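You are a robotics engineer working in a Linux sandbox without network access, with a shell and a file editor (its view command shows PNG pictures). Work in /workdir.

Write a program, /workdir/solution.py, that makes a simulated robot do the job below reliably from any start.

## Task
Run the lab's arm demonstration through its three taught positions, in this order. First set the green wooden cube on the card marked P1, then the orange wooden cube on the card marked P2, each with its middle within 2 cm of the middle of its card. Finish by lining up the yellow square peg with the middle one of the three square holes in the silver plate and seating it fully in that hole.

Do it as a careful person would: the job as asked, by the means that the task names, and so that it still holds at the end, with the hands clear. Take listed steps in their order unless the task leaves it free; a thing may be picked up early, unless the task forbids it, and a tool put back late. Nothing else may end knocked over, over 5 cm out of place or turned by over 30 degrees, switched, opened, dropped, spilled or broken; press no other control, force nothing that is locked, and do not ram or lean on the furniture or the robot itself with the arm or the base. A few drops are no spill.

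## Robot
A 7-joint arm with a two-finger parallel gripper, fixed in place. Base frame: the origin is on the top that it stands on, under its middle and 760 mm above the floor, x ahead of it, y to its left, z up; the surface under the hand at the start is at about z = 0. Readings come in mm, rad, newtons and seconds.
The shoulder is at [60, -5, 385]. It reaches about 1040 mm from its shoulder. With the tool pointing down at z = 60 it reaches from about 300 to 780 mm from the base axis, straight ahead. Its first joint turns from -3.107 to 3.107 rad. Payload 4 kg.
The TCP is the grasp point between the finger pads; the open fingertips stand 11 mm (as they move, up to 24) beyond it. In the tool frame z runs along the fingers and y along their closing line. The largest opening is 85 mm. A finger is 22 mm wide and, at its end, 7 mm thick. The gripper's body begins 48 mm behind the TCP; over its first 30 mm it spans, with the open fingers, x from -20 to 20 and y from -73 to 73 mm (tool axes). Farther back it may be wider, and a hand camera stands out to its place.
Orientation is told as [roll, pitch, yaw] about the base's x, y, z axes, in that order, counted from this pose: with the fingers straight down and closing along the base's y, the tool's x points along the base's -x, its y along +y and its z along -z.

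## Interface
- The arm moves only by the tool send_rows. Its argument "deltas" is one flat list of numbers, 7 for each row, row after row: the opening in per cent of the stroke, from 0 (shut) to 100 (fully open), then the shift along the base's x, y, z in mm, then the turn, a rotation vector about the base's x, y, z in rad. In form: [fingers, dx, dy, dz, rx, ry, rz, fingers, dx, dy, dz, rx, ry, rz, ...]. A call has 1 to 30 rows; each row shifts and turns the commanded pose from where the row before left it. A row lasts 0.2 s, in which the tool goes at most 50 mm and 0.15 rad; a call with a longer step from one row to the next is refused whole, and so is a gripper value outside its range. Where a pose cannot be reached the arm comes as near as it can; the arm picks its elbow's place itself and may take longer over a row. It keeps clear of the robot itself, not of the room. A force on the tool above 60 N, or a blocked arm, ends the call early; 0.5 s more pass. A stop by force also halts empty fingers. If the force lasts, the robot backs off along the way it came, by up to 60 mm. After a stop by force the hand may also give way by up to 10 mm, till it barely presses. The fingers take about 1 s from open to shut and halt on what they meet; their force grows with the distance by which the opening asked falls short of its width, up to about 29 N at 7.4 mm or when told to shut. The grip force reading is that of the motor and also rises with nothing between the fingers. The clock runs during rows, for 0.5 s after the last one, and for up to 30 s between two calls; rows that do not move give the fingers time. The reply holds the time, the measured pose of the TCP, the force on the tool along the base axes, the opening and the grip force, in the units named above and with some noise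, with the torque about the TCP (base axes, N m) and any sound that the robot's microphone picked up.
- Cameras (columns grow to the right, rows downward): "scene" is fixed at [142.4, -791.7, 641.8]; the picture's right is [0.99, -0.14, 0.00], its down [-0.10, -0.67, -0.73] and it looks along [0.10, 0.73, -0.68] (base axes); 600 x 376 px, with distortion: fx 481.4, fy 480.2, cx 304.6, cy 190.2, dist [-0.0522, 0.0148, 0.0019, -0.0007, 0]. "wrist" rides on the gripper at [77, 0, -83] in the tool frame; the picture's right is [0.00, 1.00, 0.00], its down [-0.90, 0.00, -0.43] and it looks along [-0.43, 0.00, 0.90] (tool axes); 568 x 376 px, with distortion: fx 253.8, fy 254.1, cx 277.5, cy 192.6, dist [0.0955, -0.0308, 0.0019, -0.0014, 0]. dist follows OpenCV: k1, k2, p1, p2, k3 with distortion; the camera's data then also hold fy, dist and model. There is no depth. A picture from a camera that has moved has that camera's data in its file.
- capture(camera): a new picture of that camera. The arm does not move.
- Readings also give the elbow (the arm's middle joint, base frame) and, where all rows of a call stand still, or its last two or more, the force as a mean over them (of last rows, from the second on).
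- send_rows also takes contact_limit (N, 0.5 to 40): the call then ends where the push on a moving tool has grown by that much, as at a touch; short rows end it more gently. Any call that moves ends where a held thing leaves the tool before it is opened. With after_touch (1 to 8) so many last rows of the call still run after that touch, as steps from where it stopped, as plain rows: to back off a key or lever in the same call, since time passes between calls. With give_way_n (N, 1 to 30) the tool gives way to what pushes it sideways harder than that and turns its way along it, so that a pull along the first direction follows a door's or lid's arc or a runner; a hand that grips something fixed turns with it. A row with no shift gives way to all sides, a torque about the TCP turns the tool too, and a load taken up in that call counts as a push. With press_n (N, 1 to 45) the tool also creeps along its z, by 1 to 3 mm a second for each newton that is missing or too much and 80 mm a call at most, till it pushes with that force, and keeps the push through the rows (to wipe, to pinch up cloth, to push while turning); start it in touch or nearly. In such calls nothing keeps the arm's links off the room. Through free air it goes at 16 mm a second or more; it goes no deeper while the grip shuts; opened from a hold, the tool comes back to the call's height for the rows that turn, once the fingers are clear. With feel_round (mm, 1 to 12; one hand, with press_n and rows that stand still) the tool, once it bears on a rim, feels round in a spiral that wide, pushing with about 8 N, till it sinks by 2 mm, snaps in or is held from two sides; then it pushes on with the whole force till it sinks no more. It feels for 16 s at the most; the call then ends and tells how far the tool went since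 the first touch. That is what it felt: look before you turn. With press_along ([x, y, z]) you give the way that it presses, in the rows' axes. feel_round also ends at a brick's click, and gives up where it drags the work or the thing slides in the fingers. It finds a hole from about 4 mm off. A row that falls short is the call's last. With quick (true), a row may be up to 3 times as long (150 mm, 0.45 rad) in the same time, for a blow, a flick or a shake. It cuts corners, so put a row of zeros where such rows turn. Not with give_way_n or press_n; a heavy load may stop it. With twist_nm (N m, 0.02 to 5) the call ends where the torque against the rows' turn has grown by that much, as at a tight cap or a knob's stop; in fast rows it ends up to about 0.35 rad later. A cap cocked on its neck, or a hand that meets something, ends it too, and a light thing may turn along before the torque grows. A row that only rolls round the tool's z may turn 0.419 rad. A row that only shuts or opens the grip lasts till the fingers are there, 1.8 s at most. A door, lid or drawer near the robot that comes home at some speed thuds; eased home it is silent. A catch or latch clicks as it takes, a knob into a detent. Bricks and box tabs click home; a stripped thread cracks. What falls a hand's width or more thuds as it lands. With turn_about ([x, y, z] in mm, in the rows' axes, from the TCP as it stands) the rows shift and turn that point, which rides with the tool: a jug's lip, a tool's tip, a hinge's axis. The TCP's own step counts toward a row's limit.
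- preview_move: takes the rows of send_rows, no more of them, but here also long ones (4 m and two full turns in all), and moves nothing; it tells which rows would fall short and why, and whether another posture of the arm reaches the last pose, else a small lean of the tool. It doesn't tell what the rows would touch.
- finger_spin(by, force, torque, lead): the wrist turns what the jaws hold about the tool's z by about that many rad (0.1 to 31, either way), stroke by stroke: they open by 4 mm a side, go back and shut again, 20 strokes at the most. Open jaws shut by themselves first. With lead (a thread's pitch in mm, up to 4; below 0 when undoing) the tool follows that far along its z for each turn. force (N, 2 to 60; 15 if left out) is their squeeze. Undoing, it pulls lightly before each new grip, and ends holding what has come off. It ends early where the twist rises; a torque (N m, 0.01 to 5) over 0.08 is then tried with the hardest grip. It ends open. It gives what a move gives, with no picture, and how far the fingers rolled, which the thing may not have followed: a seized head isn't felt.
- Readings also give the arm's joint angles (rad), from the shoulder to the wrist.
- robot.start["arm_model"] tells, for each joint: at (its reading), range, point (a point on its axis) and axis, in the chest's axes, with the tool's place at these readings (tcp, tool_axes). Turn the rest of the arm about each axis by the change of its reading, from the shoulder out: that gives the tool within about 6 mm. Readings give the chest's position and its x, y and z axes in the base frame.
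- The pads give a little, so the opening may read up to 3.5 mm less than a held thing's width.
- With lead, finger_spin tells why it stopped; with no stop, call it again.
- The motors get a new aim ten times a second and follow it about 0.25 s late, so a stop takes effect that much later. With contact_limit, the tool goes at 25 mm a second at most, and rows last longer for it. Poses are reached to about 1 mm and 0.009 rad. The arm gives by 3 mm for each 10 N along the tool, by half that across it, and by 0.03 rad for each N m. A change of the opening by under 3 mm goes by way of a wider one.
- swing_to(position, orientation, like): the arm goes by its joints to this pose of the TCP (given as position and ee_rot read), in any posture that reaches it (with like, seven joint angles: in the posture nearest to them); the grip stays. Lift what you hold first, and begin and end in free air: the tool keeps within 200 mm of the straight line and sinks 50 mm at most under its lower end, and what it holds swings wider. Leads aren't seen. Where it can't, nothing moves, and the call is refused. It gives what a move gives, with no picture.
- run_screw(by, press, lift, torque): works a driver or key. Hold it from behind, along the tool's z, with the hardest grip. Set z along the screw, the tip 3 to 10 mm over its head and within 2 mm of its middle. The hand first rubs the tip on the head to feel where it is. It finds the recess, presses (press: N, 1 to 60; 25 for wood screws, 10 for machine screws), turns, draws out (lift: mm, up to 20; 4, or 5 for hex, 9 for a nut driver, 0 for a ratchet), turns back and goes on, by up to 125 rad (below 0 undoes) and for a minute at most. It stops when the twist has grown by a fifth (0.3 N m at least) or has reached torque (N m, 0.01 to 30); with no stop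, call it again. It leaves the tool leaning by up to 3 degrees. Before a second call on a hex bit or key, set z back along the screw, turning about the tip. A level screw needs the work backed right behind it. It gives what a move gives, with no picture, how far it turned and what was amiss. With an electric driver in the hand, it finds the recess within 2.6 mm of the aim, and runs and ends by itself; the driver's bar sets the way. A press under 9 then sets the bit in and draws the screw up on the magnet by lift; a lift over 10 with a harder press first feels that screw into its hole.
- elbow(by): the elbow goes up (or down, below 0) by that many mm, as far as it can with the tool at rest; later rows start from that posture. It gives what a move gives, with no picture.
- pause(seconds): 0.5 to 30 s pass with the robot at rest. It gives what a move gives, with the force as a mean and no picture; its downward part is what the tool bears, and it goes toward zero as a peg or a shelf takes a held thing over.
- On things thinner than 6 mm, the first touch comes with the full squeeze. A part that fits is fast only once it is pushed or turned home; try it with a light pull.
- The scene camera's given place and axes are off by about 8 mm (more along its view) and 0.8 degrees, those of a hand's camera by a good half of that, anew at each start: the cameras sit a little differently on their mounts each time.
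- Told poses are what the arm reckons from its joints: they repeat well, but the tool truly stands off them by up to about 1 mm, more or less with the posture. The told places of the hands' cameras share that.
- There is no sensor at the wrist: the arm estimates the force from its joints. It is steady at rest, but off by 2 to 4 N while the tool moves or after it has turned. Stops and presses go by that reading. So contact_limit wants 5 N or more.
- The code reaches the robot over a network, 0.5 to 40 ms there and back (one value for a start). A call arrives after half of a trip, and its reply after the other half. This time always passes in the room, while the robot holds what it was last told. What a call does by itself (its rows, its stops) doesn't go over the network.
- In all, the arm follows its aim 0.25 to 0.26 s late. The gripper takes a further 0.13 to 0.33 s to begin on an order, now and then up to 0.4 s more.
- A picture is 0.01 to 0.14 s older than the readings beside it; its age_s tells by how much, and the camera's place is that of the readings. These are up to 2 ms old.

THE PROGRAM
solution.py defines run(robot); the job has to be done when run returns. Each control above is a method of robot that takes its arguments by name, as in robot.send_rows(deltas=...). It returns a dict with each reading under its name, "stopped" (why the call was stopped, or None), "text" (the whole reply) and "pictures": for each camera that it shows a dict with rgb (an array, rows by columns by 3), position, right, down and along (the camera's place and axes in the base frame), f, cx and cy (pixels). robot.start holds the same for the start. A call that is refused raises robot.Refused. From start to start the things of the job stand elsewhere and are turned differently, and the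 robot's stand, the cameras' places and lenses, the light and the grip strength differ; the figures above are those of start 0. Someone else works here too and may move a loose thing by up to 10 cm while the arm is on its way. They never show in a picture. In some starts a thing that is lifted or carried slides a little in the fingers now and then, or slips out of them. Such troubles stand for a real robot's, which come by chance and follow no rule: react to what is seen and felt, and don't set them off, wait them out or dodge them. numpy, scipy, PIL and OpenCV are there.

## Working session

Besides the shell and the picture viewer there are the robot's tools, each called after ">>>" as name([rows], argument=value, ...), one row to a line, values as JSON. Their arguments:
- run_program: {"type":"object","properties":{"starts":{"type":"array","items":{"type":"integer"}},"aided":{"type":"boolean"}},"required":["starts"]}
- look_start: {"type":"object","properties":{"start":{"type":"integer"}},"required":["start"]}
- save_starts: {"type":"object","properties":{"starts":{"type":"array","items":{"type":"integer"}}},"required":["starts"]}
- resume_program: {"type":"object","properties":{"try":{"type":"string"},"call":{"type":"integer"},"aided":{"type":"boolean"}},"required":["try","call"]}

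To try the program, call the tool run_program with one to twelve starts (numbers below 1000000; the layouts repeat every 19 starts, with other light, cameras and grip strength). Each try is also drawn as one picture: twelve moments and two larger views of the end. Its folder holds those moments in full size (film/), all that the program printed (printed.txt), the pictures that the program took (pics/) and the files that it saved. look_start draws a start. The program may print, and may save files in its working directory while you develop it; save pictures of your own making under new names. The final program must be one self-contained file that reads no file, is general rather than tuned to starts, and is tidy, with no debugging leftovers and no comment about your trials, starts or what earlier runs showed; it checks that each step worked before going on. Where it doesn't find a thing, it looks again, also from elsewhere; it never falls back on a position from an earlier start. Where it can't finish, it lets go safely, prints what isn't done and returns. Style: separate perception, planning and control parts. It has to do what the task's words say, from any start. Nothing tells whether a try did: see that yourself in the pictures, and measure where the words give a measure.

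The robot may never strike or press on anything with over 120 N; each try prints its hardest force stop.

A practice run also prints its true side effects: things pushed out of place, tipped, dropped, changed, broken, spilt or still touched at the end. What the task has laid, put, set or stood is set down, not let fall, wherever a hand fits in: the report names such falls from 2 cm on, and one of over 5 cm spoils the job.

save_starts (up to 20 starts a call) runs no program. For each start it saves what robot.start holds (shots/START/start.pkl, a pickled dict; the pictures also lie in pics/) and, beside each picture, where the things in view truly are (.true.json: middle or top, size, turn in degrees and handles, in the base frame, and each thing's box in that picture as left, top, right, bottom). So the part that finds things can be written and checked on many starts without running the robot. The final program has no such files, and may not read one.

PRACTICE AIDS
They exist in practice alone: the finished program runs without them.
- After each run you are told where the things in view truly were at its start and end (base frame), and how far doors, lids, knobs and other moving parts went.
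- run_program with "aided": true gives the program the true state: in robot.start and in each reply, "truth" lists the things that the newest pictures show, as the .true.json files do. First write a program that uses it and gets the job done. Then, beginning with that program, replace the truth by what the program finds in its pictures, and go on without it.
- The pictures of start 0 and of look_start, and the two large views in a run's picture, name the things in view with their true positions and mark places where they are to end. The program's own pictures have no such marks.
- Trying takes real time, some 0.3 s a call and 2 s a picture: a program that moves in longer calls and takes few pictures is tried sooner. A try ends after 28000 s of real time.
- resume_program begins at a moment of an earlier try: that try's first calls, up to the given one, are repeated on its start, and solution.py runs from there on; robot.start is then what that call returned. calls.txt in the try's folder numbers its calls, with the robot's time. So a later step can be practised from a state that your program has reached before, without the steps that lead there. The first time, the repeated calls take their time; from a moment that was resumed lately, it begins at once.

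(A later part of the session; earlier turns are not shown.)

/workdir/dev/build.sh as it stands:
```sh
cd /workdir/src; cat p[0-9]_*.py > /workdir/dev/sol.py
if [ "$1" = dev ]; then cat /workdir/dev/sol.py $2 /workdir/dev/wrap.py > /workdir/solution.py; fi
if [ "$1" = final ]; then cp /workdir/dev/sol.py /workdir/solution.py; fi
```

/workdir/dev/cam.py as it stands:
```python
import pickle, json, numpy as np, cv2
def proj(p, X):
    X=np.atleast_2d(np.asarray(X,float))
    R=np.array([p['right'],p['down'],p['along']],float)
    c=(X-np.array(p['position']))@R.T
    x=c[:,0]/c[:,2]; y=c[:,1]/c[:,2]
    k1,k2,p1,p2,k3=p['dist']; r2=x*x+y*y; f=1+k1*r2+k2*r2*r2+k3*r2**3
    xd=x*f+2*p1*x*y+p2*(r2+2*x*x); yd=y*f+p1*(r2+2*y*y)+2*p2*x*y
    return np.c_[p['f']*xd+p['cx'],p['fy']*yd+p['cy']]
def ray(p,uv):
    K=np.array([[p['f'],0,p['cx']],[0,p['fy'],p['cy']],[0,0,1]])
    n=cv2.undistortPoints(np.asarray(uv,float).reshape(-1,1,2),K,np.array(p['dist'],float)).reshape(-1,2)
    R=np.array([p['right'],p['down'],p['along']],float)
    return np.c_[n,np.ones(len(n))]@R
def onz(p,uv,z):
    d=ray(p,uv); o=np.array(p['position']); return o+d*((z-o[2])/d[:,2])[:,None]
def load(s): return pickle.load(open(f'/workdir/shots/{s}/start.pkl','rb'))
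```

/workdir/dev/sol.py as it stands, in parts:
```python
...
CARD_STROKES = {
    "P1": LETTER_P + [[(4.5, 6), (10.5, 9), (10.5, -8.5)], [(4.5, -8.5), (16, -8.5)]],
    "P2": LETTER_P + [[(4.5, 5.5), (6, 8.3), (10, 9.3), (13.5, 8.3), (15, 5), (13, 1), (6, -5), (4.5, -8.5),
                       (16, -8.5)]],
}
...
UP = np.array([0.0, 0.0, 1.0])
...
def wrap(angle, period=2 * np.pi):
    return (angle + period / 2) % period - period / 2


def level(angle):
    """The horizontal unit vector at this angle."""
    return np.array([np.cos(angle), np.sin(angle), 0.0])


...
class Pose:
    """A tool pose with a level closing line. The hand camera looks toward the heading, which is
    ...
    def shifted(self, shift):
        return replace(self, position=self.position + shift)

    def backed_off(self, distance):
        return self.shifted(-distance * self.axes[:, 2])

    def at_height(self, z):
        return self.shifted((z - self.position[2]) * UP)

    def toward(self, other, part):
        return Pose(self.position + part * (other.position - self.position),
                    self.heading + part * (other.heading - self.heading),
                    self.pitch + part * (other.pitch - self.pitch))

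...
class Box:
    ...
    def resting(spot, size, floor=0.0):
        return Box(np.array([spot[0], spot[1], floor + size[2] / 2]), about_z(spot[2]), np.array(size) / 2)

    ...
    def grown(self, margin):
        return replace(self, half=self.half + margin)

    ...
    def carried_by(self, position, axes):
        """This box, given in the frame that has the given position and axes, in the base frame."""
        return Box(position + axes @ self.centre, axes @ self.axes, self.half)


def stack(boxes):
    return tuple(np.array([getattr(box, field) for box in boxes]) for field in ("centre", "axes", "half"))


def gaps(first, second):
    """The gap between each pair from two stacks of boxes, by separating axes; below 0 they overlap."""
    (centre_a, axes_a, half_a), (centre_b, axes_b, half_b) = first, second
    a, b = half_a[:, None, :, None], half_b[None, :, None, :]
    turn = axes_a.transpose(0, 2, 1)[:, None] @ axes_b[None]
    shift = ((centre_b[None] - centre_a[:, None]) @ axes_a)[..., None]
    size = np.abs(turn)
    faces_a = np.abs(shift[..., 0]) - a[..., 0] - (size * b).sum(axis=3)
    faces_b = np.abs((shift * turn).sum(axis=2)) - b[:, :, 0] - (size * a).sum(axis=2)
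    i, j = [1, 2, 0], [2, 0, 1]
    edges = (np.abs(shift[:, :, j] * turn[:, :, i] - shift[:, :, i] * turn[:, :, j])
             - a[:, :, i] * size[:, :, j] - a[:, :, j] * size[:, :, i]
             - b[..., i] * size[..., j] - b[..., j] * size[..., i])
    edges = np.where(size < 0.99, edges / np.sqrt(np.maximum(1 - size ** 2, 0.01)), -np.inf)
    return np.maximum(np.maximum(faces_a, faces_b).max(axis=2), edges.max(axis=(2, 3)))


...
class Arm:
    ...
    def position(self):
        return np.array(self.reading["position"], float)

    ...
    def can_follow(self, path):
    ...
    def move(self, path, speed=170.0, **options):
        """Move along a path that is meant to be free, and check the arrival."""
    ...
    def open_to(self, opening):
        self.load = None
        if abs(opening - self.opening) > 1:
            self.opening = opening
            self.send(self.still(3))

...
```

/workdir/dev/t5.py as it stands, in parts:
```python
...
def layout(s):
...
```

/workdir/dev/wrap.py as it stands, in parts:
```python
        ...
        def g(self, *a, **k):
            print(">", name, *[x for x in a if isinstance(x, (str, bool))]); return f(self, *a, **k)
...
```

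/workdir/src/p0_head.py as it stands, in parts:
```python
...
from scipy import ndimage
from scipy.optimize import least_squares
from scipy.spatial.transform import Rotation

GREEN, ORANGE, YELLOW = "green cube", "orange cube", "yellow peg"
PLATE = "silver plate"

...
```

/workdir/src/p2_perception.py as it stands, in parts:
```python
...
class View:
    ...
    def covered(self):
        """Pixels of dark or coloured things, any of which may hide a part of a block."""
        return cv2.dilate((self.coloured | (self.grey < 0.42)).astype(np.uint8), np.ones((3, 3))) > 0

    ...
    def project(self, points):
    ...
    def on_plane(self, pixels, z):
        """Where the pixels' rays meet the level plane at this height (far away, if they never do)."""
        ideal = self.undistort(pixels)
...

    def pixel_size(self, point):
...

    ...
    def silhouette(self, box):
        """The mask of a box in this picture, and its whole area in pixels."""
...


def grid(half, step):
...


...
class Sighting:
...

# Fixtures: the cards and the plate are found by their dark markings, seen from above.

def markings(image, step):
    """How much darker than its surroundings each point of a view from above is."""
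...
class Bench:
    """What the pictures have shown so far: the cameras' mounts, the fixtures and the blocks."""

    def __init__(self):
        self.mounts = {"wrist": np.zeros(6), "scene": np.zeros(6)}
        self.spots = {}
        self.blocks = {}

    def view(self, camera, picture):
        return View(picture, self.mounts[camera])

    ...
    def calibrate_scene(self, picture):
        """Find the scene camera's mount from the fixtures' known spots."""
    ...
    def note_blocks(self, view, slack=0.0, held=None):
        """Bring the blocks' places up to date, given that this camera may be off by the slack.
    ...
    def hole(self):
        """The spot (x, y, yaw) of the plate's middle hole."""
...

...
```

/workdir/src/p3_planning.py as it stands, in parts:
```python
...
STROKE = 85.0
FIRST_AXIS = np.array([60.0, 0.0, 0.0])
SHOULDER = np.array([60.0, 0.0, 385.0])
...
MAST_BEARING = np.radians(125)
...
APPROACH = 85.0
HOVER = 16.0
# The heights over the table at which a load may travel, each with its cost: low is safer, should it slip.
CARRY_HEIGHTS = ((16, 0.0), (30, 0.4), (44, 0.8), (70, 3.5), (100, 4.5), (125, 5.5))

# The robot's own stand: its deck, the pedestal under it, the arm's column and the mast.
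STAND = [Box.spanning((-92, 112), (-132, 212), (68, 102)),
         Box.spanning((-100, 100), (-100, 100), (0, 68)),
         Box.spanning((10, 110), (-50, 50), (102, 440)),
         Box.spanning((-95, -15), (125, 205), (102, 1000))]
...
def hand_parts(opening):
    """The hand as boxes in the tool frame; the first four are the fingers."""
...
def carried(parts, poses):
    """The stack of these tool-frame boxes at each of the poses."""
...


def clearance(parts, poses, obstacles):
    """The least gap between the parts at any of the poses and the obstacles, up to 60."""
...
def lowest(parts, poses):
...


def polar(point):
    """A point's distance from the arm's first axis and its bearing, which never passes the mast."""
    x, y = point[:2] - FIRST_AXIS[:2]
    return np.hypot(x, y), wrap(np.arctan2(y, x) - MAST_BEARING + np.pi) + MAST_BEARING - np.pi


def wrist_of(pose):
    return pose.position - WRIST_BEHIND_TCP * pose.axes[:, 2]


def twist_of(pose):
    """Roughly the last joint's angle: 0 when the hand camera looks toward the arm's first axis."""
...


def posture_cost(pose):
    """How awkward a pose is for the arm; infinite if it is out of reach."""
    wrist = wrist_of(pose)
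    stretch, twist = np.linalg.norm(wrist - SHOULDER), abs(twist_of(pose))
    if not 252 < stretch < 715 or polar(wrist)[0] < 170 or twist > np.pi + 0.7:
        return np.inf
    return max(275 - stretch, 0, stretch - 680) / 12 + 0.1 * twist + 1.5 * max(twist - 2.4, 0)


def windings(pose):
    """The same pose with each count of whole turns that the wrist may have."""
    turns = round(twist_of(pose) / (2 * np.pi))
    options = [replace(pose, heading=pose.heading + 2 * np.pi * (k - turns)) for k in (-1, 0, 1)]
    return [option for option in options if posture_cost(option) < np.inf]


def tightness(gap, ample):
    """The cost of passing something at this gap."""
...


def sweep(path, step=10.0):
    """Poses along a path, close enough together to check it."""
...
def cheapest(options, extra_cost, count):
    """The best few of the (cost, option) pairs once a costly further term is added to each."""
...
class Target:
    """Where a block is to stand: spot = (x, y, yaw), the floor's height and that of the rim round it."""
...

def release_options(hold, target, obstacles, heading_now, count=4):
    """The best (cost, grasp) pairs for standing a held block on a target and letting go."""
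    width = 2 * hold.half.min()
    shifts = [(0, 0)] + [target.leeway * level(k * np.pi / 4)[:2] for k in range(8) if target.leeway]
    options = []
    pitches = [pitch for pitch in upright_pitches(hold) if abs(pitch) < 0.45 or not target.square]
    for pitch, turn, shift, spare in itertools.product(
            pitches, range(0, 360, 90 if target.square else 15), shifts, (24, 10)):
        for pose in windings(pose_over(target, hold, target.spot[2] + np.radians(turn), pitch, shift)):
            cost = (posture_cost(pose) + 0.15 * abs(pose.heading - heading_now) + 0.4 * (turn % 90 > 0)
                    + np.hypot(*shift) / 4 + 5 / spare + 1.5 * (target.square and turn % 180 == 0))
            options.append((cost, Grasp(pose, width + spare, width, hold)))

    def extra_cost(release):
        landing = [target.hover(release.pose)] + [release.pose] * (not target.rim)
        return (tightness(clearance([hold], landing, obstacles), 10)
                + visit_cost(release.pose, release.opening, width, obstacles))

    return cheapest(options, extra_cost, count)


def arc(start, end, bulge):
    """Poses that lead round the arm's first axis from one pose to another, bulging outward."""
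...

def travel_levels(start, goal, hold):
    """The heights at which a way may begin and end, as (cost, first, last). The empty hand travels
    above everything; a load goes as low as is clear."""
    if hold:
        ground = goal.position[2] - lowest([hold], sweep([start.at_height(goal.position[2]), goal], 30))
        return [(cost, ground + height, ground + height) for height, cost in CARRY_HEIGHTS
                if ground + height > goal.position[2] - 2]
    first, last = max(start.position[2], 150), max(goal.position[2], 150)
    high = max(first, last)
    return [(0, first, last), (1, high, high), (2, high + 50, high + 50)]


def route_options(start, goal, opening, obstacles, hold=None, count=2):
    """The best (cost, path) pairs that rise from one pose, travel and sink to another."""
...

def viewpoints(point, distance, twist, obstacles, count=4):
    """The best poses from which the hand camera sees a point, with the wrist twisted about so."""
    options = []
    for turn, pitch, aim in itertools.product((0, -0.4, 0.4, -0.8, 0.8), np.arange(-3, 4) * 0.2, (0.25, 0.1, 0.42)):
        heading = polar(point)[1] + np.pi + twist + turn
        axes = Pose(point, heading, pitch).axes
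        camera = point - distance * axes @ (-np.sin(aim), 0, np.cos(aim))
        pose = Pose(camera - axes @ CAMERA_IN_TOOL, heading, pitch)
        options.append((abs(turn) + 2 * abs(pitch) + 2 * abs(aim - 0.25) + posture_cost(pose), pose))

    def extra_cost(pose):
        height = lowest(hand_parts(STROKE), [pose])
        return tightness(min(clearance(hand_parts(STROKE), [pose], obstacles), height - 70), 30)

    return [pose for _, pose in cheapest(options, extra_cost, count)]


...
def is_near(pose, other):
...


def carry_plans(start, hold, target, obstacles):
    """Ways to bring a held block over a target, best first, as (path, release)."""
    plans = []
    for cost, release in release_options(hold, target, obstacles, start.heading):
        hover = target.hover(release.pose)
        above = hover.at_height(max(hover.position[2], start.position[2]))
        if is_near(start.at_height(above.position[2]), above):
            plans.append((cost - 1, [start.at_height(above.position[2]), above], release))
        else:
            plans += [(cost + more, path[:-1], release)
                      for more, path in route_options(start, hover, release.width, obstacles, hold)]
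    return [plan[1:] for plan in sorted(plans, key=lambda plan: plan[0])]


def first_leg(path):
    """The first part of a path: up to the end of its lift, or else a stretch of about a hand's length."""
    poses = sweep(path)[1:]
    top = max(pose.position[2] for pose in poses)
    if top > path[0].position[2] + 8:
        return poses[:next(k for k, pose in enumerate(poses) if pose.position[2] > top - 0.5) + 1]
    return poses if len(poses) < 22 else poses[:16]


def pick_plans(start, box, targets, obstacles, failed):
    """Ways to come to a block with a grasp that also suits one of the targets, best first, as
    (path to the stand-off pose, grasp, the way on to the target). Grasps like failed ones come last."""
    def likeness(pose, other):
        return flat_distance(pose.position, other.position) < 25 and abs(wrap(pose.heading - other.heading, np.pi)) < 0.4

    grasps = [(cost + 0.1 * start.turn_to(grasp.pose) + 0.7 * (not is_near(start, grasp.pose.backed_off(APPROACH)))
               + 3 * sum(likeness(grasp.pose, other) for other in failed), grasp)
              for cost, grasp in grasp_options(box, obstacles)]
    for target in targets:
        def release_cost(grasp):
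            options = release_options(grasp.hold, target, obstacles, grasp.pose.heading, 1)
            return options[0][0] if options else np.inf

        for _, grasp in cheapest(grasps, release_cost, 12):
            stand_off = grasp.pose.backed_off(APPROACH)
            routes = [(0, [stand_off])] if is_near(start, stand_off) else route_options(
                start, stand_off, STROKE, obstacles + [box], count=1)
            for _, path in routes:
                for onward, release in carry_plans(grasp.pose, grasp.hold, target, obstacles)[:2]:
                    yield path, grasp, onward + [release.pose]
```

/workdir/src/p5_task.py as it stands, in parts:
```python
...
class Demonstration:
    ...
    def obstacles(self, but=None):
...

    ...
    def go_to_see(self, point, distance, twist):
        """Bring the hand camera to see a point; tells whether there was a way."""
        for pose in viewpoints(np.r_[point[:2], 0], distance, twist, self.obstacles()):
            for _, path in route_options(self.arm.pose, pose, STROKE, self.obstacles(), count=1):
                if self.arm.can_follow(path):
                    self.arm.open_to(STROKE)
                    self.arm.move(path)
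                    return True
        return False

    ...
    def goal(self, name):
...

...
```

```bash
cd /workdir; grep -v "  \. " runs/013_start16/log.txt | cut -c1-200 | sed -n 8,90p
```

```text
[13 20s] > pick_up green cube True
[24 46s] > carry True
[27 48s]    truth ('cube40', (185, -33, 20), 23, 0)
[27 48s] SLID [ 5.  -0.3 25.9] change [ 5.9 -0.3 16.3] -0.0 world [184.3 -32.9  18.8] bottom -1.2
[27 48s] Trouble: there is no clear way to carry the green cube
[27 48s] > recover
[28 48s]    held [ 5.  -0.3 25.8] change [-0.1 -0.  -0. ] -0.0 world [184.2 -32.9  18.9] bottom -1.1
[28 48s] > carry True
[28 48s] Trouble: there is no clear way to carry the green cube
[28 48s] > recover
[29 48s]    held [ 4.9 -0.3 25.9] change [-0. -0.  0.] 0.0 world [184.2 -32.9  18.8] bottom -1.2
[29 48s] > carry True
[29 48s] Trouble: there is no clear way to carry the green cube
[29 48s] > recover
[30 48s]    held [ 4.9 -0.3 25.8] change [ 0.  0. -0.] -0.0 world [184.2 -32.9  18.9] bottom -1.1
[30 48s] > carry False
[30 48s] Trouble: there is no clear way to carry the green cube
[30 48s] > recover
[31 48s]    held [ 4.9 -0.3 25.9] change [-0. -0.  0.] -0.0 world [184.2 -32.9  18.9] bottom -1.1
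[31 48s] > carry False
[31 48s] Trouble: there is no clear way to carry the green cube
[31 48s] > recover
[32 48s]    held [ 4.9 -0.3 25.9] change [0. 0. 0.] 0.0 world [184.2 -32.9  18.8] bottom -1.2
[33 59s]       ! 6 [189.9, -30.7, 44.5] [0.0, -0.417, -2.73] 40.0 [-0.2, -0.2, 0.8] stopped in row 2: the force on the tool changed by as much as was asked; the commanded pos
[36 63s]    block green cube [185.5 -33.4  20. ] 22 doubt 10.1 scene
[37 63s] > pick_up green cube True
[49 82s] > carry True
[52 84s]    truth ('cube40', (186, -33, 36), 23, 1)
[52 84s]    held [-1.2 -0.5 10.9] change [-0.8 -0.5  1.3] 0.0 world [184.6 -32.6  34.5] bottom 14.3
[55 88s]    truth ('cube40', (194, -121, 37), -3, 0)
[55 88s]    held [-1.  -0.5 11.1] change [0.2 0.  0.2] -0.0 world [ 193.2 -120.5   36.3] bottom 16.2
[58 91s]    truth ('cube40', (152, -207, 37), -25, 0)
[58 91s]    held [-1.2 -0.7 11.2] change [-0.2 -0.2  0.1] 0.0 world [ 151.6 -205.9   36.1] bottom 16.1
[61 94s]    truth ('cube40', (75, -266, 36), -45, 0)
[61 94s]    held [-1.8 -0.9 11.4] change [-0.6 -0.2  0.2] 0.0 world [  75.2 -264.9   35.3] bottom 15.2
[62 94s] > set_down
[63 98s]       ! 11 [79.3, -269.1, 28.6] [-0.002, -0.415, 2.358] 40.0 [-1.2, -2.0, 1.9] stopped in row 11: the force on the tool changed by as much as was asked; the commanded po
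[64 98s]    truth ('cube40', (76, -266, 20), -45, 0)
[64 98s]    held [-1.7 -0.5 11.4] change [ 0.1  0.3 -0. ] 0.0 world [  75.3 -264.4   18.8] bottom -1.3
[67 102s]    truth ('cube40', (75, -266, 20), -45, 0)
[67 102s]    block green cube [  75.9 -265.1   20. ] 45 doubt 0.9 
[67 102s] > pick_up orange cube True
[79 120s] > carry True
[82 122s]    truth ('cube40', (244, -227, 36), 78, 0)
[82 122s]    held [ 0.2 -0.5  7.2] change [-0.8 -0.5  1.4] 0.0 world [ 244.8 -226.2   34.5] bottom 14.4
[85 125s]    truth ('cube40', (180, -309, 37), 54, 0)
[85 125s]    held [-0.1 -0.5  7. ] change [-0.2 -0.  -0.2] -0.0 world [ 180.9 -307.4   36.2] bottom 16.1
[88 128s]    truth ('cube40', (146, -336, 37), 45, 0)
[88 128s]    held [-0.3 -0.4  7.1] change [-0.3  0.2  0.1] 0.0 world [ 146.4 -335.6   35.9] bottom 15.8
[89 128s] > set_down
[90 131s]       ! 11 [145.8, -336.0, 26.1] [-0.002, 0.007, 2.358] 40.0 [0.7, -2.9, 2.0] stopped in row 10: the force on the tool changed by as much as was asked; the commanded po
[91 131s]    truth ('cube40', (145, -336, 20), 45, 0)
[91 131s]    held [-0.6 -0.7  7.2] change [-0.2 -0.3  0.1] -0.0 world [ 145.9 -335.1   18.9] bottom -1.1
[94 135s]    block orange cube [ 146.6 -335.7   20. ] 45 doubt 0.7 
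[94 135s] > pick_up yellow peg True
[98 142s]    block blue peg [ 548.9 -249.7   37.5] 50 doubt 0.8 
[106 152s]    truth ('peg30', (433, -298, 38), -147, 0)
[106 152s] > carry True
[109 154s]    truth ('peg30', (433, -298, 81), -147, 1)
[109 154s]    held [-0.5 -0.4 21.7] change [ 0.2 -0.4  0.6] -0.0 world [ 434.1 -297.3   80.8] bottom 43.1
[112 158s]    truth ('peg30', (374, -358, 82), 179, 0)
[112 158s]    held [-1.   0.1 22. ] change [-0.6  0.5  0.3] 0.0 world [ 374.3 -357.    81.1] bottom 43.6
[114 161s]       ! 11 [311.2, -404.5, 104.2] [0.004, 0.004, 1.024] 0.0 [2.5, 2.7, -0.8] stopped in row 11: the held thing left the tool; the commanded pose is now the measured on
[114 161s] Trouble: the block has left the fingers
[114 161s] > recover
[117 165s]    truth ('peg30', (331, -372, 38), 174, 0)
[117 165s]    block yellow peg [ 331.9 -371.    37.5] -7 doubt 8.1 scene
[118 165s] > pick_up yellow peg True
[130 181s]    truth ('peg30', (332, -373, 38), 174, 0)
[130 181s] > carry True
[133 183s]    truth ('peg30', (332, -372, 82), 174, 0)
[133 183s]    held [-0.6 -0.2 27.4] change [-0.5 -0.2  0.3] -0.0 world [ 333.2 -370.8   81.3] bottom 43.7
[136 187s]    truth ('peg30', (279, -421, 82), 135, 0)
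[136 187s]    held [ 0.2  0.7 26.6] change [ 0.8  0.8 -0.9] -0.0 world [ 279.6 -420.4   82.5] bottom 45.0
[137 187s] > insert
[139 189s]    truth ('peg30', (281, -421, 71), 135, 0)
[139 189s]    held [-0.1  0.4 27.2] change [-0.3 -0.2  0.6] -0.0 world [ 281.4 -420.6   70.8] bottom 33.3
[141 192s]       ! 19 [281.1, -420.6, 92.6] [0.0, -0.004, 0.787] 30.1 [-0.2, 0.6, 2.1] stopped in row 5: the force on the tool changed by as much as was asked; the commanded pos
[143 198s]       ! 5 [280.8, -421.2, 70.5] [0.002, -0.004, 0.789] 30.1 [0.4, 1.1, 0.6] the tool went since the first touch: [-0.2, -0.5, -21.9] stopped in row 5: it sank and bears again, or is held fr
[146 202s]    truth ('peg30', (280, -422, 44), 135, 0)
[146 202s]    block yellow peg [ 281.1 -420.6   43.2] -45 doubt 0.9 
[146 202s] > inspect
[152 207s]    block green cube [  76.7 -265.8   20. ] 43 doubt 7.4 scene
```

```bash
cd /workdir; cp -r src src_v1; python3 - <<'EOF'
import re
p='src/p1_geometry.py'; s=open(p).read()
i=s.index('def gaps(first, second):')
s=s[:i]+'''def gaps(first, second, shifts=np.zeros(3)):
    """The gap between each box of one stack and each of another, by separating axes, for each
    shift of the first stack. Below 0 they overlap."""
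    (centre_a, axes_a, half_a), (centre_b, axes_b, half_b) = [field[:, None] for field in first], second
    a, b = np.broadcast_arrays(axes_a.swapaxes(-1, -2), axes_b.swapaxes(-1, -2))
    normals = np.concatenate([a, b] + [np.cross(a[:, :, k:k + 1], b) for k in range(3)], axis=2)
    lengths = np.linalg.norm(normals, axis=3, keepdims=True)
    normals = np.where(lengths > 0.1, normals / np.maximum(lengths, 0.1), UP)
    reach = np.abs(normals @ axes_a) @ half_a[..., None] + np.abs(normals @ axes_b) @ half_b[..., None]
    apart = normals @ ((centre_a - centre_b)[..., None] + np.reshape(shifts, (-1, 3)).T)
    return (np.abs(apart) - reach).max(axis=2).reshape(a.shape[:2] + np.shape(shifts)[:-1])
'''
open(p,'w').write(s)
EOF
sh dev/build.sh; cd dev; cat > t12.py <<'EOF'
import time, importlib.util, numpy as np
import sol
from scipy.spatial.transform import Rotation
src=''.join(open(f'/workdir/src_v1/{f}').read() for f in ('p0_head.py','p1_geometry.py'))
import types,sys
old=types.ModuleType('old'); sys.modules['old']=old; exec(src,old.__dict__)
rng=np.random.default_rng(0)
def rs(n): return (rng.normal(0,60,(n,3)),Rotation.random(n,random_state=n).as_matrix(),rng.uniform(5,40,(n,3)))
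for n,m in ((100,1),(10,1),(100,10)):
    A,B=rs(n),rs(m)
    for f in (old.gaps,sol.gaps):
        t=time.time()
        for _ in range(100): g=f(A,B)
        print(n,m,(time.time()-t)*10,'ms',g.shape)
    print(np.abs(old.gaps(A,B)-sol.gaps(A,B)).max())
A,B=rs(640),rs(1); t=time.time(); g=sol.gaps(A,B,rng.normal(0,50,(25,9,3))); print(g.shape,time.time()-t)
EOF
python3 t12.py; time python3 t5.py
```

```text
100 1 0.1292872428894043 ms (100, 1)
100 1 0.2105712890625 ms (100, 1)
7.247915288098994
10 1 0.07057905197143555 ms (10, 1)
10 1 0.11227846145629883 ms (10, 1)
7.105427357601002e-14
100 10 0.6548762321472168 ms (100, 10)
100 10 1.3383054733276367 ms (100, 10)
32.933995788951506
(640, 1, 25, 9) 0.048276424407958984
0 p 24 tw-0.3 o70 gap23 h 16 3.4s | p  0 tw 1.0 o58 gap13 h 44 2.3s | p  0 tw-0.3 o60 gap29 h 44 0.5s
1 p-32 tw-2.8 o70 gap20 h 16 2.0s | p  0 tw 0.4 o70 gap18 h100 2.3s | p  0 tw-0.4 o60 gap22 h 44 0.8s
2 p  8 tw 0.1 o70 gap28 h 16 1.4s | p  0 tw 1.1 o70 gap26 h 16 1.9s | p  0 tw-0.6 o60 gap51 h 44 0.5s
3 p 24 tw-0.1 o70 gap23 h 16 3.1s | p  0 tw-0.6 o70 gap57 h 16 1.7s | p  0 tw 0.8 o60 gap42 h 44 0.7s
4 p 16 tw 0.2 o70 gap29 h 16 4.0s | p  0 tw-1.6 o70 gap24 h100 2.2s | p  0 tw-1.1 o60 gap18 h 44 0.8s
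5 p  8 tw 0.4 o70 gap53 h 16 1.1s | p  0 tw-0.2 o70 gap17 h 16 2.4s | p  0 tw-0.2 o60 gap37 h 44 0.5s
6 p 24 tw 0.3 o70 gap60 h 16 3.6s | p  0 tw-1.4 o70 gap32 h100 2.2s | p  0 tw-0.5 o60 gap17 h 44 1.0s
7 p 24 tw 0.1 o70 gap11 h 44 4.2s | p  0 tw 0.9 o70 gap17 h100 2.1s | p  0 tw 1.6 o60 gap18 h 44 1.1s
8 p 16 tw 0.1 o70 gap17 h 16 2.1s | p 16 tw-0.2 o70 gap20 h 16 2.2s | p  8 tw 0.5 o60 gap52 h 44 0.5s
9 p -8 tw 0.3 o70 gap16 h 16 1.8s | p  0 tw 1.4 o70 gap27 h 44 2.0s | p  0 tw-1.6 o60 gap28 h 44 0.5s
10 p  8 tw 0.3 o70 gap55 h 16 1.6s | p  0 tw-1.0 o70 gap15 h 44 2.0s | p  0 tw 0.5 o60 gap15 h 44 0.7s
11 p  8 tw-0.6 o70 gap45 h 16 1.1s | p  0 tw-1.4 o70 gap31 h 16 2.0s | p  0 tw 0.2 o60 gap20 h 44 0.9s
12 p 24 tw-0.2 o70 gap24 h 16 3.0s | p  8 tw-0.4 o70 gap10 h 44 3.1s | p  0 tw 0.7 o60 gap22 h 44 0.9s
13 p-32 tw 2.8 o70 gap 7 h 16 2.6s | p  0 tw 0.2 o70 gap57 h 16 1.6s | p  0 tw-1.0 o60 gap14 h 44 1.2s
14 p  8 tw-0.1 o70 gap35 h 16 1.4s | p  0 tw 1.3 o70 gap32 h 16 1.5s | p -8 tw 0.5 o60 gap16 h 44 1.0s
15 p  8 tw-0.1 o70 gap22 h 16 1.5s | p  8 tw-0.2 o70 gap20 h 16 1.5s | p  0 tw-0.7 o60 gap22 h 44 0.5s
16 p 24 tw 0.3 o70 gap49 h 16 3.5s | p  0 tw 0.7 o70 gap33 h 16 1.6s | p  0 tw-0.3 o60 gap31 h 44 0.5s
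17 p 24 tw 0.4 o70 gap23 h 16 2.3s | p  0 tw-1.2 o70 gap20 h 44 1.9s | p  0 tw 0.4 o60 gap12 h 44 0.9s
18 p 24 tw 0.5 o70 gap23 h 16 1.9s | p  0 tw-0.4 o70 gap32 h 16 1.8s | p  0 tw 0.1 o60 gap22 h 44 0.8s
real	1m38.750s
user	1m36.612s
sys	0m0.275s
```

```bash
cd /workdir; python3 - <<'EOF'
p='src/p3_planning.py'; s=open(p).read()
def sub(a,b):
    global s
    assert s.count(a)==1,(s.count(a),a); s=s.replace(a,b)
def between(a,b,new):
    global s
    i=s.index(a); j=s.index(b,i); s=s[:i]+new+s[j:]
sub('''HOVER = 16.0
# The heights over the table at which a load may travel, each with its cost: low is safer, should it slip.
CARRY_HEIGHTS = ((16, 0.0), (30, 0.4), (44, 0.8), (70, 3.5), (100, 4.5), (125, 5.5))
''','''HOVER = 16.0
LATTICE = 14.0
# What it costs to carry a load at each level of the lattice. Low is safer, should the load slip.
LEVEL_COSTS = np.array([1, 1.4, 2, 8, 10, 12, 14, 16, 18])
''')
between('def polar(point):','def wrist_of','''def polar(point):
    """A point's distance from the arm's first axis and its bearing, which never passes the mast."""
    x, y = point[..., 0] - FIRST_AXIS[0], point[..., 1] - FIRST_AXIS[1]
    return np.hypot(x, y), wrap(np.arctan2(y, x) - MAST_BEARING + np.pi) + MAST_BEARING - np.pi


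''')
between('def posture_cost(pose):','def windings','''def posture_cost(pose):
    """How awkward a pose is for the arm; infinite if it is out of reach."""
    wrist = wrist_of(pose)
    off_centre, twist = np.abs(np.linalg.norm(wrist - SHOULDER, axis=-1) - 482), np.abs(twist_of(pose))
    cost = np.maximum(off_centre - 205, 0) / 12 + 0.1 * twist + 1.5 * np.maximum(twist - 2.4, 0)
    return np.where((off_centre < 230) & (polar(wrist)[0] > 170) & (twist < np.pi + 0.7), cost, np.inf)


''')
between('def travel_levels(','def viewpoints(','''def is_passable(path, parts, obstacles):
    """Whether a path is in reach and clear, or at least nowhere tighter than at its start."""
    poses = sweep(path)
    least = min(clearance(parts, poses[:1], obstacles) - 0.5, 1.5)
    return max(map(posture_cost, poses)) < np.inf and clearance(parts, poses, obstacles) > least


def travel_route(start, goal, obstacles):
    """The best path on which the empty hand rises, travels above everything and sinks, or None."""
    parts = hand_parts(STROKE)
    leads = [(0, [start])]
    if abs(start.pitch) > 0.1:
        # A leaning hand may have to draw back from under something before it can rise.
        leads.append((0.45, [start, start.shifted(-45 * np.sign(start.pitch) * level(start.heading))]))
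    first, last = max(start.position[2], 150), max(goal.position[2], 150)
    high = max(first, last)
    heights = ((0, first, last), (1, high, high), (2, high + 50, high + 50))
    options = [(cost + more + abs(bulge) / 100, (lead, arc(lead[-1].at_height(first), goal.at_height(last), bulge)))
               for (cost, first, last), (more, lead), bulge
               in itertools.product(heights, leads, (0, 40, -40, 85, -85, 140))]

    def extra_cost(option):
        lead, travel = option
        if not is_passable(lead + travel + [goal], parts, obstacles):
            return np.inf
        return tightness(clearance(parts, sweep(travel), obstacles), 40)

    return next((lead + travel + [goal] for _, (lead, travel) in cheapest(options, extra_cost, 1)), None)


def lattice_path(costs, first, last):
    """The cheapest chain of neighbouring cells from one cell of an array of costs to another, or None."""
    cells = np.argwhere(costs < np.inf)
    pairs = cKDTree(cells).query_pairs(1.8, output_type="ndarray")
    weights = costs[costs < np.inf][pairs].sum(axis=1) * np.linalg.norm(cells[pairs[:, 0]] - cells[pairs[:, 1]], axis=1)
    first, last = (np.abs(cells - cell).sum(axis=1).argmin() for cell in (first, last))
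    _, onward = dijkstra(csr_matrix((weights, pairs.T), (len(cells),) * 2), False, last, return_predecessors=True)
    chain = [first]
    while onward[chain[-1]] >= 0:
        chain.append(onward[chain[-1]])
    return cells[chain] if chain[-1] == last else None


def carry_route(start, goal, hold, obstacles):
    """The best path that lifts a load and brings it over a goal, or None. It is searched for on a
    lattice that runs along the direct way, across it and up from the table."""
    parts = hand_parts(2 * hold.half.min()) + (hold,)
    spine = [pose.shifted((HOVER - lowest([hold], [pose])) * UP)
             for pose in sweep(arc(start.at_height(goal.position[2]), goal, 0), LATTICE * 1.4)]
    bearing = np.arctan2(*(goal.position - start.position)[1::-1])
    beyond = np.arange(1, 6)[:, None] * LATTICE * level(bearing)
    spine = [spine[0].shifted(-shift) for shift in beyond[::-1]] + spine + [spine[-1].shifted(shift) for shift in beyond]
    shifts = (grid(170, LATTICE)[:, None, None] * level(bearing + np.pi / 2)
              + np.arange(len(LEVEL_COSTS))[:, None] * LATTICE * UP)
    moving = carried(parts, spine)
    gap = np.min([gaps(moving, stack([box]), shifts).reshape(len(spine), len(parts), *shifts.shape[:2]).min(axis=1)
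                  for box in obstacles], axis=0)
    costs = LEVEL_COSTS + 40 * np.clip(1 - gap / 24, 0, 1) ** 2 + [posture_cost(pose.shifted(shifts)) for pose in spine]
    ends = [(k, len(shifts) // 2, round((pose.position[2] - spine[k].position[2]) / LATTICE))
            for k, pose in ((len(beyond), start), (len(spine) - 1 - len(beyond), goal))]
    blocked = gap < 3
    for end in ends:
        blocked[end[:2]] = False
    cells = lattice_path(np.where(blocked, np.inf, costs), *ends)
    if cells is None:
        return None
    at_start, at_goal = ((cells[:, :2] == end[:2]).all(axis=1) for end in ends)
    poses = [spine[k].shifted(shifts[j, l]) for k, j, l in cells[np.flatnonzero(at_start)[-1]:at_goal.argmax() + 1]]
    eased = [before.toward(after, 0.5).toward(pose, 0.4) for before, pose, after in zip(poses, poses[1:], poses[2:])]
    path = [start, poses[0], *eased, poses[-1]]
    return path if is_passable(path + [goal], parts, obstacles) else None


''')
between('def carry_plans(','def pick_plans(','''def carry_plans(start, hold, target, obstacles):
    """Ways to bring a held block over a target, best first, as (path, release)."""
    for _, release in release_options(hold, target, obstacles, start):
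        hover = target.hover(release.pose)
        above = hover.at_height(max(hover.position[2], start.position[2]))
        lifted = start.at_height(above.position[2])
        path = [start, lifted, above] if is_near(lifted, above) else carry_route(start, hover, hold, obstacles)
        if path:
            yield path, release


def first_leg(path):
    """The first part of a path: a stretch of about a hand's length, or less if a climb ends sooner."""
    poses = sweep(path)[1:]
    poses = poses if len(poses) < 26 else poses[:20]
    top = max(pose.position[2] for pose in poses)
    if top > path[0].position[2] + 8:
        return poses[:next(k for k, pose in enumerate(poses) if pose.position[2] > top - 0.5) + 1]
    return poses


''')
sub('def release_options(hold, target, obstacles, heading_now, count=4):','def release_options(hold, target, obstacles, start, count=4):')
sub('''            cost = (posture_cost(pose) + 0.15 * abs(pose.heading - heading_now) + 0.4 * (turn % 90 > 0)
                    + np.hypot(*shift) / 4''','''            cost = (posture_cost(pose) + 0.15 * abs(pose.heading - start.heading) + 0.4 * (turn % 90 > 0)
                    - is_near(start.at_height(pose.position[2]), pose)
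                    + np.hypot(*shift) / 4''')
sub('grasp.hold, target, obstacles, grasp.pose.heading, 1)','grasp.hold, target, obstacles, grasp.pose, 1)')
sub('''            routes = [(0, [stand_off])] if is_near(start, stand_off) else route_options(
                start, stand_off, STROKE, obstacles + [box], count=1)
            for _, path in routes:
                for onward, release in carry_plans(grasp.pose, grasp.hold, target, obstacles)[:2]:
                    yield path, grasp, onward + [release.pose]
''','''            path = [stand_off] if is_near(start, stand_off) else travel_route(start, stand_off, obstacles + [box])
            if path:
                for onward, release in itertools.islice(carry_plans(grasp.pose, grasp.hold, target, obstacles), 2):
                    yield path, grasp, onward + [release.pose]
''')
open(p,'w').write(s)
p='src/p0_head.py'; s=open(p).read()
sub('from scipy.optimize import least_squares\n','from scipy.optimize import least_squares\nfrom scipy.sparse import csr_matrix\nfrom scipy.sparse.csgraph import dijkstra\nfrom scipy.spatial import cKDTree\n')
open(p,'w').write(s)
p='src/p5_task.py'; s=open(p).read()
sub('''            for _, path in route_options(self.arm.pose, pose, STROKE, self.obstacles(), count=1):
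                if self.arm.can_follow(path):
                    self.arm.open_to(STROKE)
                    self.arm.move(path)
                    return True
''','''            path = travel_route(self.arm.pose, pose, self.obstacles())
            if path and self.arm.can_follow(path):
                self.arm.open_to(STROKE)
                self.arm.move(path)
                return True
''')
open(p,'w').write(s)
EOF
sh dev/build.sh; cd dev; cat > t13.py <<'EOF'
from t5 import *
import sys
def draw(img,box,col,ox=0):
    c=box.corners; h=cv2.convexHull(np.c_[(c[:,0]+150)*0.5,(-c[:,1]+120)*0.5].astype(np.float32)); cv2.polylines(img,[h.astype(np.int32)],True,col,1)
tiles=[]
for s in map(int,sys.argv[1:]):
    B=layout(s); start=Pose(np.array([200,-350,200.]),3.4); out=[]; img=np.full((320,380,3),255,np.uint8)
    for b in STAND[:2]+B.obstacles(): draw(img,b,(0,0,0))
    cv2.putText(img,str(s),(5,310),0,0.6,(0,0,0))
    for name,target,col in ((GREEN,Target(B.spots['P1'],leeway=6),(0,160,0)),(ORANGE,Target(B.spots['P2'],leeway=6),(0,120,255)),(YELLOW,Target(B.hole(),6,28,True),(200,0,200))):
        t0=time.time(); obs=STAND+B.obstacles(name)
        plan=next(pick_plans(start,B.blocks[name].box,[target],obs,[]),None)
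        if not plan: out.append('NONE'); continue
        path,g,on=plan; t1=time.time(); next(carry_plans(g.pose,g.hold,target,obs)); t2=time.time()
        for p in on:
            b=g.hold.carried_by(p.position,p.axes); cv2.circle(img,(int((b.centre[0]+150)/2),int((120-b.centre[1])/2)),1+int(b.bottom/14),col,1)
        gap=clearance(hand_parts(g.width)+(g.hold,),sweep(on[1:-1]),obs)
        out.append('p%3.0f gap%2.0f h%3.0f %.1f %.1fs'%(np.degrees(g.pose.pitch),gap,max(p.position[2] for p in on)-g.pose.position[2],t1-t0,t2-t1))
        B.blocks[name]=Sighting(g.hold.carried_by(on[-1].position,on[-1].axes),0,1,1); start=on[-1].backed_off(85)
    print(s,' | '.join(out)); tiles.append(img)
while len(tiles)%3: tiles.append(tiles[-1]*0)
cv2.imwrite('o.png',np.vstack([np.hstack(tiles[i:i+3]) for i in range(0,len(tiles),3)]))
EOF
python3 t13.py 0 1 4 6 7 9 10 13 17
```

```text
0 p 24 gap25 h 16 3.9 0.2s | p  0 gap17 h 16 2.6 0.2s | p  0 gap16 h 44 0.6 0.1s
1 p-32 gap20 h 30 2.2 0.2s | p  0 gap10 h 44 2.4 0.2s | p  0 gap10 h 44 0.9 0.1s
4 p 16 gap22 h 16 4.3 0.2s | p  0 gap10 h 44 2.2 0.2s | p  0 gap16 h 44 0.7 0.1s
6 p 24 gap53 h 16 3.9 0.2s | p  0 gap24 h 16 2.1 0.2s | p  0 gap16 h 44 1.0 0.1s
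7 p 24 gap13 h 30 4.4 0.2s | p  0 gap12 h 58 2.1 0.2s | p  0 gap 8 h 44 1.0 0.1s
9 p -8 gap15 h 16 2.1 0.2s | p  0 gap22 h 44 2.1 0.2s | p  0 gap12 h 44 0.5 0.1s
10 p  8 gap60 h 16 2.0 0.1s | p  0 gap11 h 16 2.2 0.2s | p  0 gap14 h 44 0.8 0.1s
13 p-32 gap 8 h 16 3.1 0.1s | p  0 gap47 h 16 2.0 0.2s | p  0 gap12 h 44 1.4 0.1s
17 p 24 gap16 h 16 2.7 0.2s | p  0 gap16 h 44 2.2 0.3s | p  0 gap14 h 44 1.1 0.2s
```

View /workdir/dev/o.png

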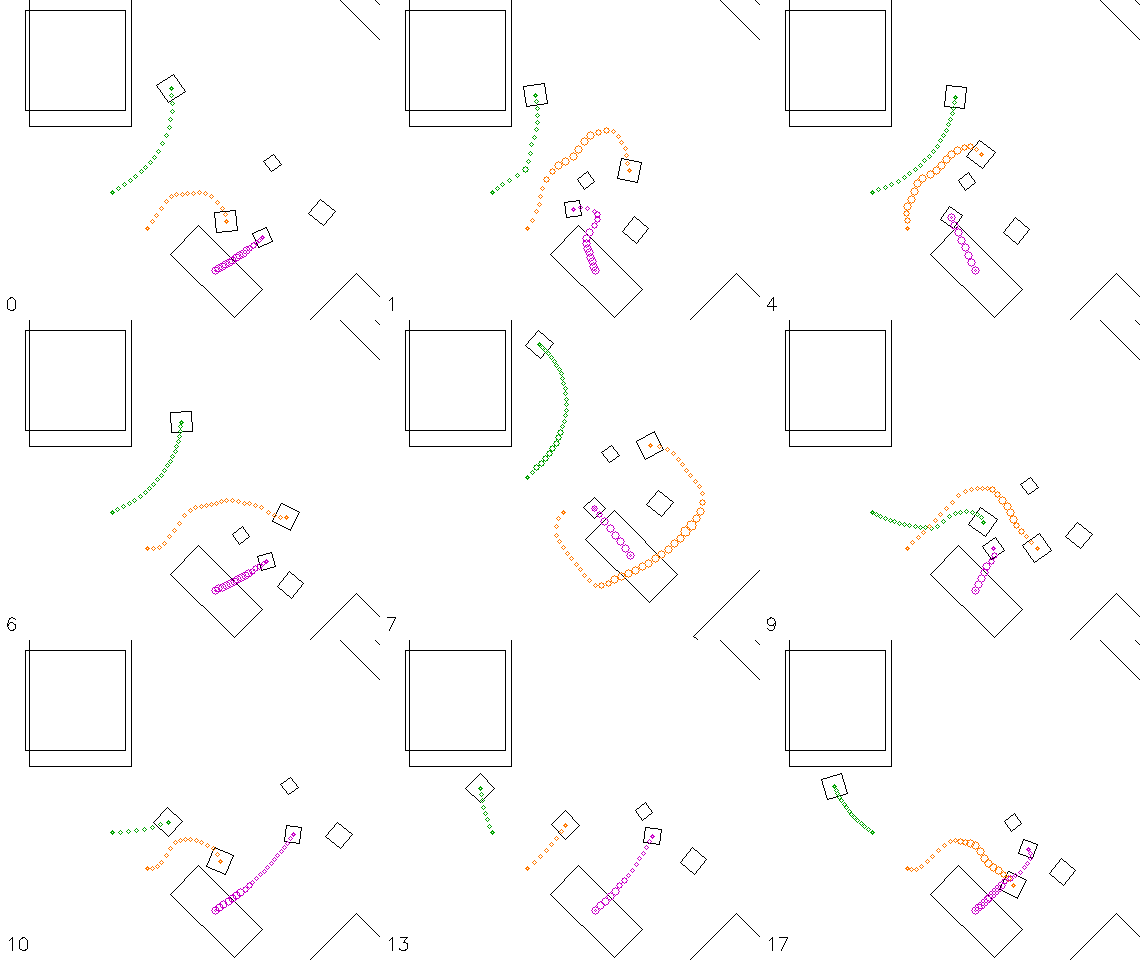

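```bash
cd /workdir; python3 - <<'EOF'
p='src/p2_perception.py'; s=open(p).read()
def sub(a,b):
    global s
    assert s.count(a)==1,(s.count(a),a); s=s.replace(a,b)
sub('''

# Fixtures: the cards''','''

def find_clutter(view, known):
    """Boxes round the small dark or coloured things on the table that are none of the known boxes.
    Each is taken to be as high as it is thick."""
    mask = view.covered.copy()
    for box in known:
        mask &= ~view.silhouette(box.grown(6))[0]
    thickness = 2 * ndimage.distance_transform_edt(mask)
    labels, count = ndimage.label(mask)
    boxes = []
    for part in (labels == label for label in range(1, count + 1)):
        points = view.on_plane(np.argwhere(part)[:, ::-1], 10)
        middle, size, angle = cv2.minAreaRect(points[:, :2].astype(np.float32))
        height = thickness[part].max() * view.pixel_size(points[0])
        if 30 < max(size) < 250 and 8 < height < 50:
            boxes.append(Box.resting((*middle, np.radians(angle)), (*size, min(height, 34))))
    return boxes


# Fixtures: the cards''')
open(p,'w').write(s)
EOF
sh dev/build.sh; cd dev; cat cam.py | head -20; cat > t14.py <<'EOF'
from t5 import *
import sys,pickle
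tiles=[]
for s in map(int,sys.argv[1:]):
    B=layout(s%19); pic=pickle.load(open(f'/workdir/shots/{s}/start.pkl','rb'))['pictures']['scene']
    B.calibrate_scene(pic); v=B.view('scene',pic); B.blocks={}; B.note_blocks(v,5)
    cards=[Box.resting(B.spots[c],(70,70,1)) for c in CARD_STROKES]
    t=time.time(); C=find_clutter(v,STAND+B.obstacles()+cards); img=pic['rgb'][...,::-1].copy()
    print(s,round(time.time()-t,2),[(tuple(map(int,b.centre[:2])),int(b.top)) for b in C if np.hypot(*b.centre[:2])<800])
    for b in C: cv2.polylines(img,[cv2.convexHull(v.project(b.corners).astype(np.float32)).astype(np.int32)],True,(255,0,255),1)
    cv2.putText(img,str(s),(5,360),0,0.6,(0,0,0)); tiles.append(img)
while len(tiles)%3: tiles.append(tiles[-1]*0)
cv2.imwrite('o.png',np.vstack([np.hstack(tiles[i:i+3]) for i in range(0,len(tiles),3)]))
EOF
python3 t14.py 0 1 4 7 8 13 14 18 26
```

```text
import pickle, json, numpy as np, cv2
def proj(p, X):
    X=np.atleast_2d(np.asarray(X,float))
    R=np.array([p['right'],p['down'],p['along']],float)
    c=(X-np.array(p['position']))@R.T
    x=c[:,0]/c[:,2]; y=c[:,1]/c[:,2]
    k1,k2,p1,p2,k3=p['dist']; r2=x*x+y*y; f=1+k1*r2+k2*r2*r2+k3*r2**3
    xd=x*f+2*p1*x*y+p2*(r2+2*x*x); yd=y*f+p1*(r2+2*y*y)+2*p2*x*y
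    return np.c_[p['f']*xd+p['cx'],p['fy']*yd+p['cy']]
def ray(p,uv):
    K=np.array([[p['f'],0,p['cx']],[0,p['fy'],p['cy']],[0,0,1]])
    n=cv2.undistortPoints(np.asarray(uv,float).reshape(-1,1,2),K,np.array(p['dist'],float)).reshape(-1,2)
    R=np.array([p['right'],p['down'],p['along']],float)
    return np.c_[n,np.ones(len(n))]@R
def onz(p,uv,z):
    d=ray(p,uv); o=np.array(p['position']); return o+d*((z-o[2])/d[:,2])[:,None]
def load(s): return pickle.load(open(f'/workdir/shots/{s}/start.pkl','rb'))
0 0.02 [((103, 624), 13), ((128, 422), 34), ((501, 33), 34), ((623, -242), 34), ((601, -318), 10), ((551, -374), 8), ((-235, -416), 11)]
1 0.02 [((459, -376), 12), ((502, -274), 34), ((677, -406), 28), ((90, 132), 10)]
4 0.04 [((679, -407), 22), ((508, -274), 34), ((310, -732), 19)]
7 0.03 [((95, 165), 31), ((-58, 489), 16), ((488, -305), 9), ((532, -265), 10), ((548, -183), 34)]
8 0.02 [((80, 495), 34), ((440, 104), 34), ((412, -195), 34), ((367, -304), 12), ((655, -320), 34), ((574, -350), 18)]
13 0.03 [((501, 41), 34), ((613, -257), 34), ((121, 420), 34), ((540, -380), 10), ((-112, -6), 9)]
14 0.03 [((518, -293), 34), ((685, 24), 9), ((405, -371), 34)]
18 0.03 [((506, 39), 34), ((533, -302), 34), ((141, 416), 33), ((476, -413), 11), ((-112, -5), 8)]
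26 0.03 [((200, 492), 34), ((-511, -196), 21), ((570, 102), 34), ((550, -179), 34), ((507, -293), 15)]
```

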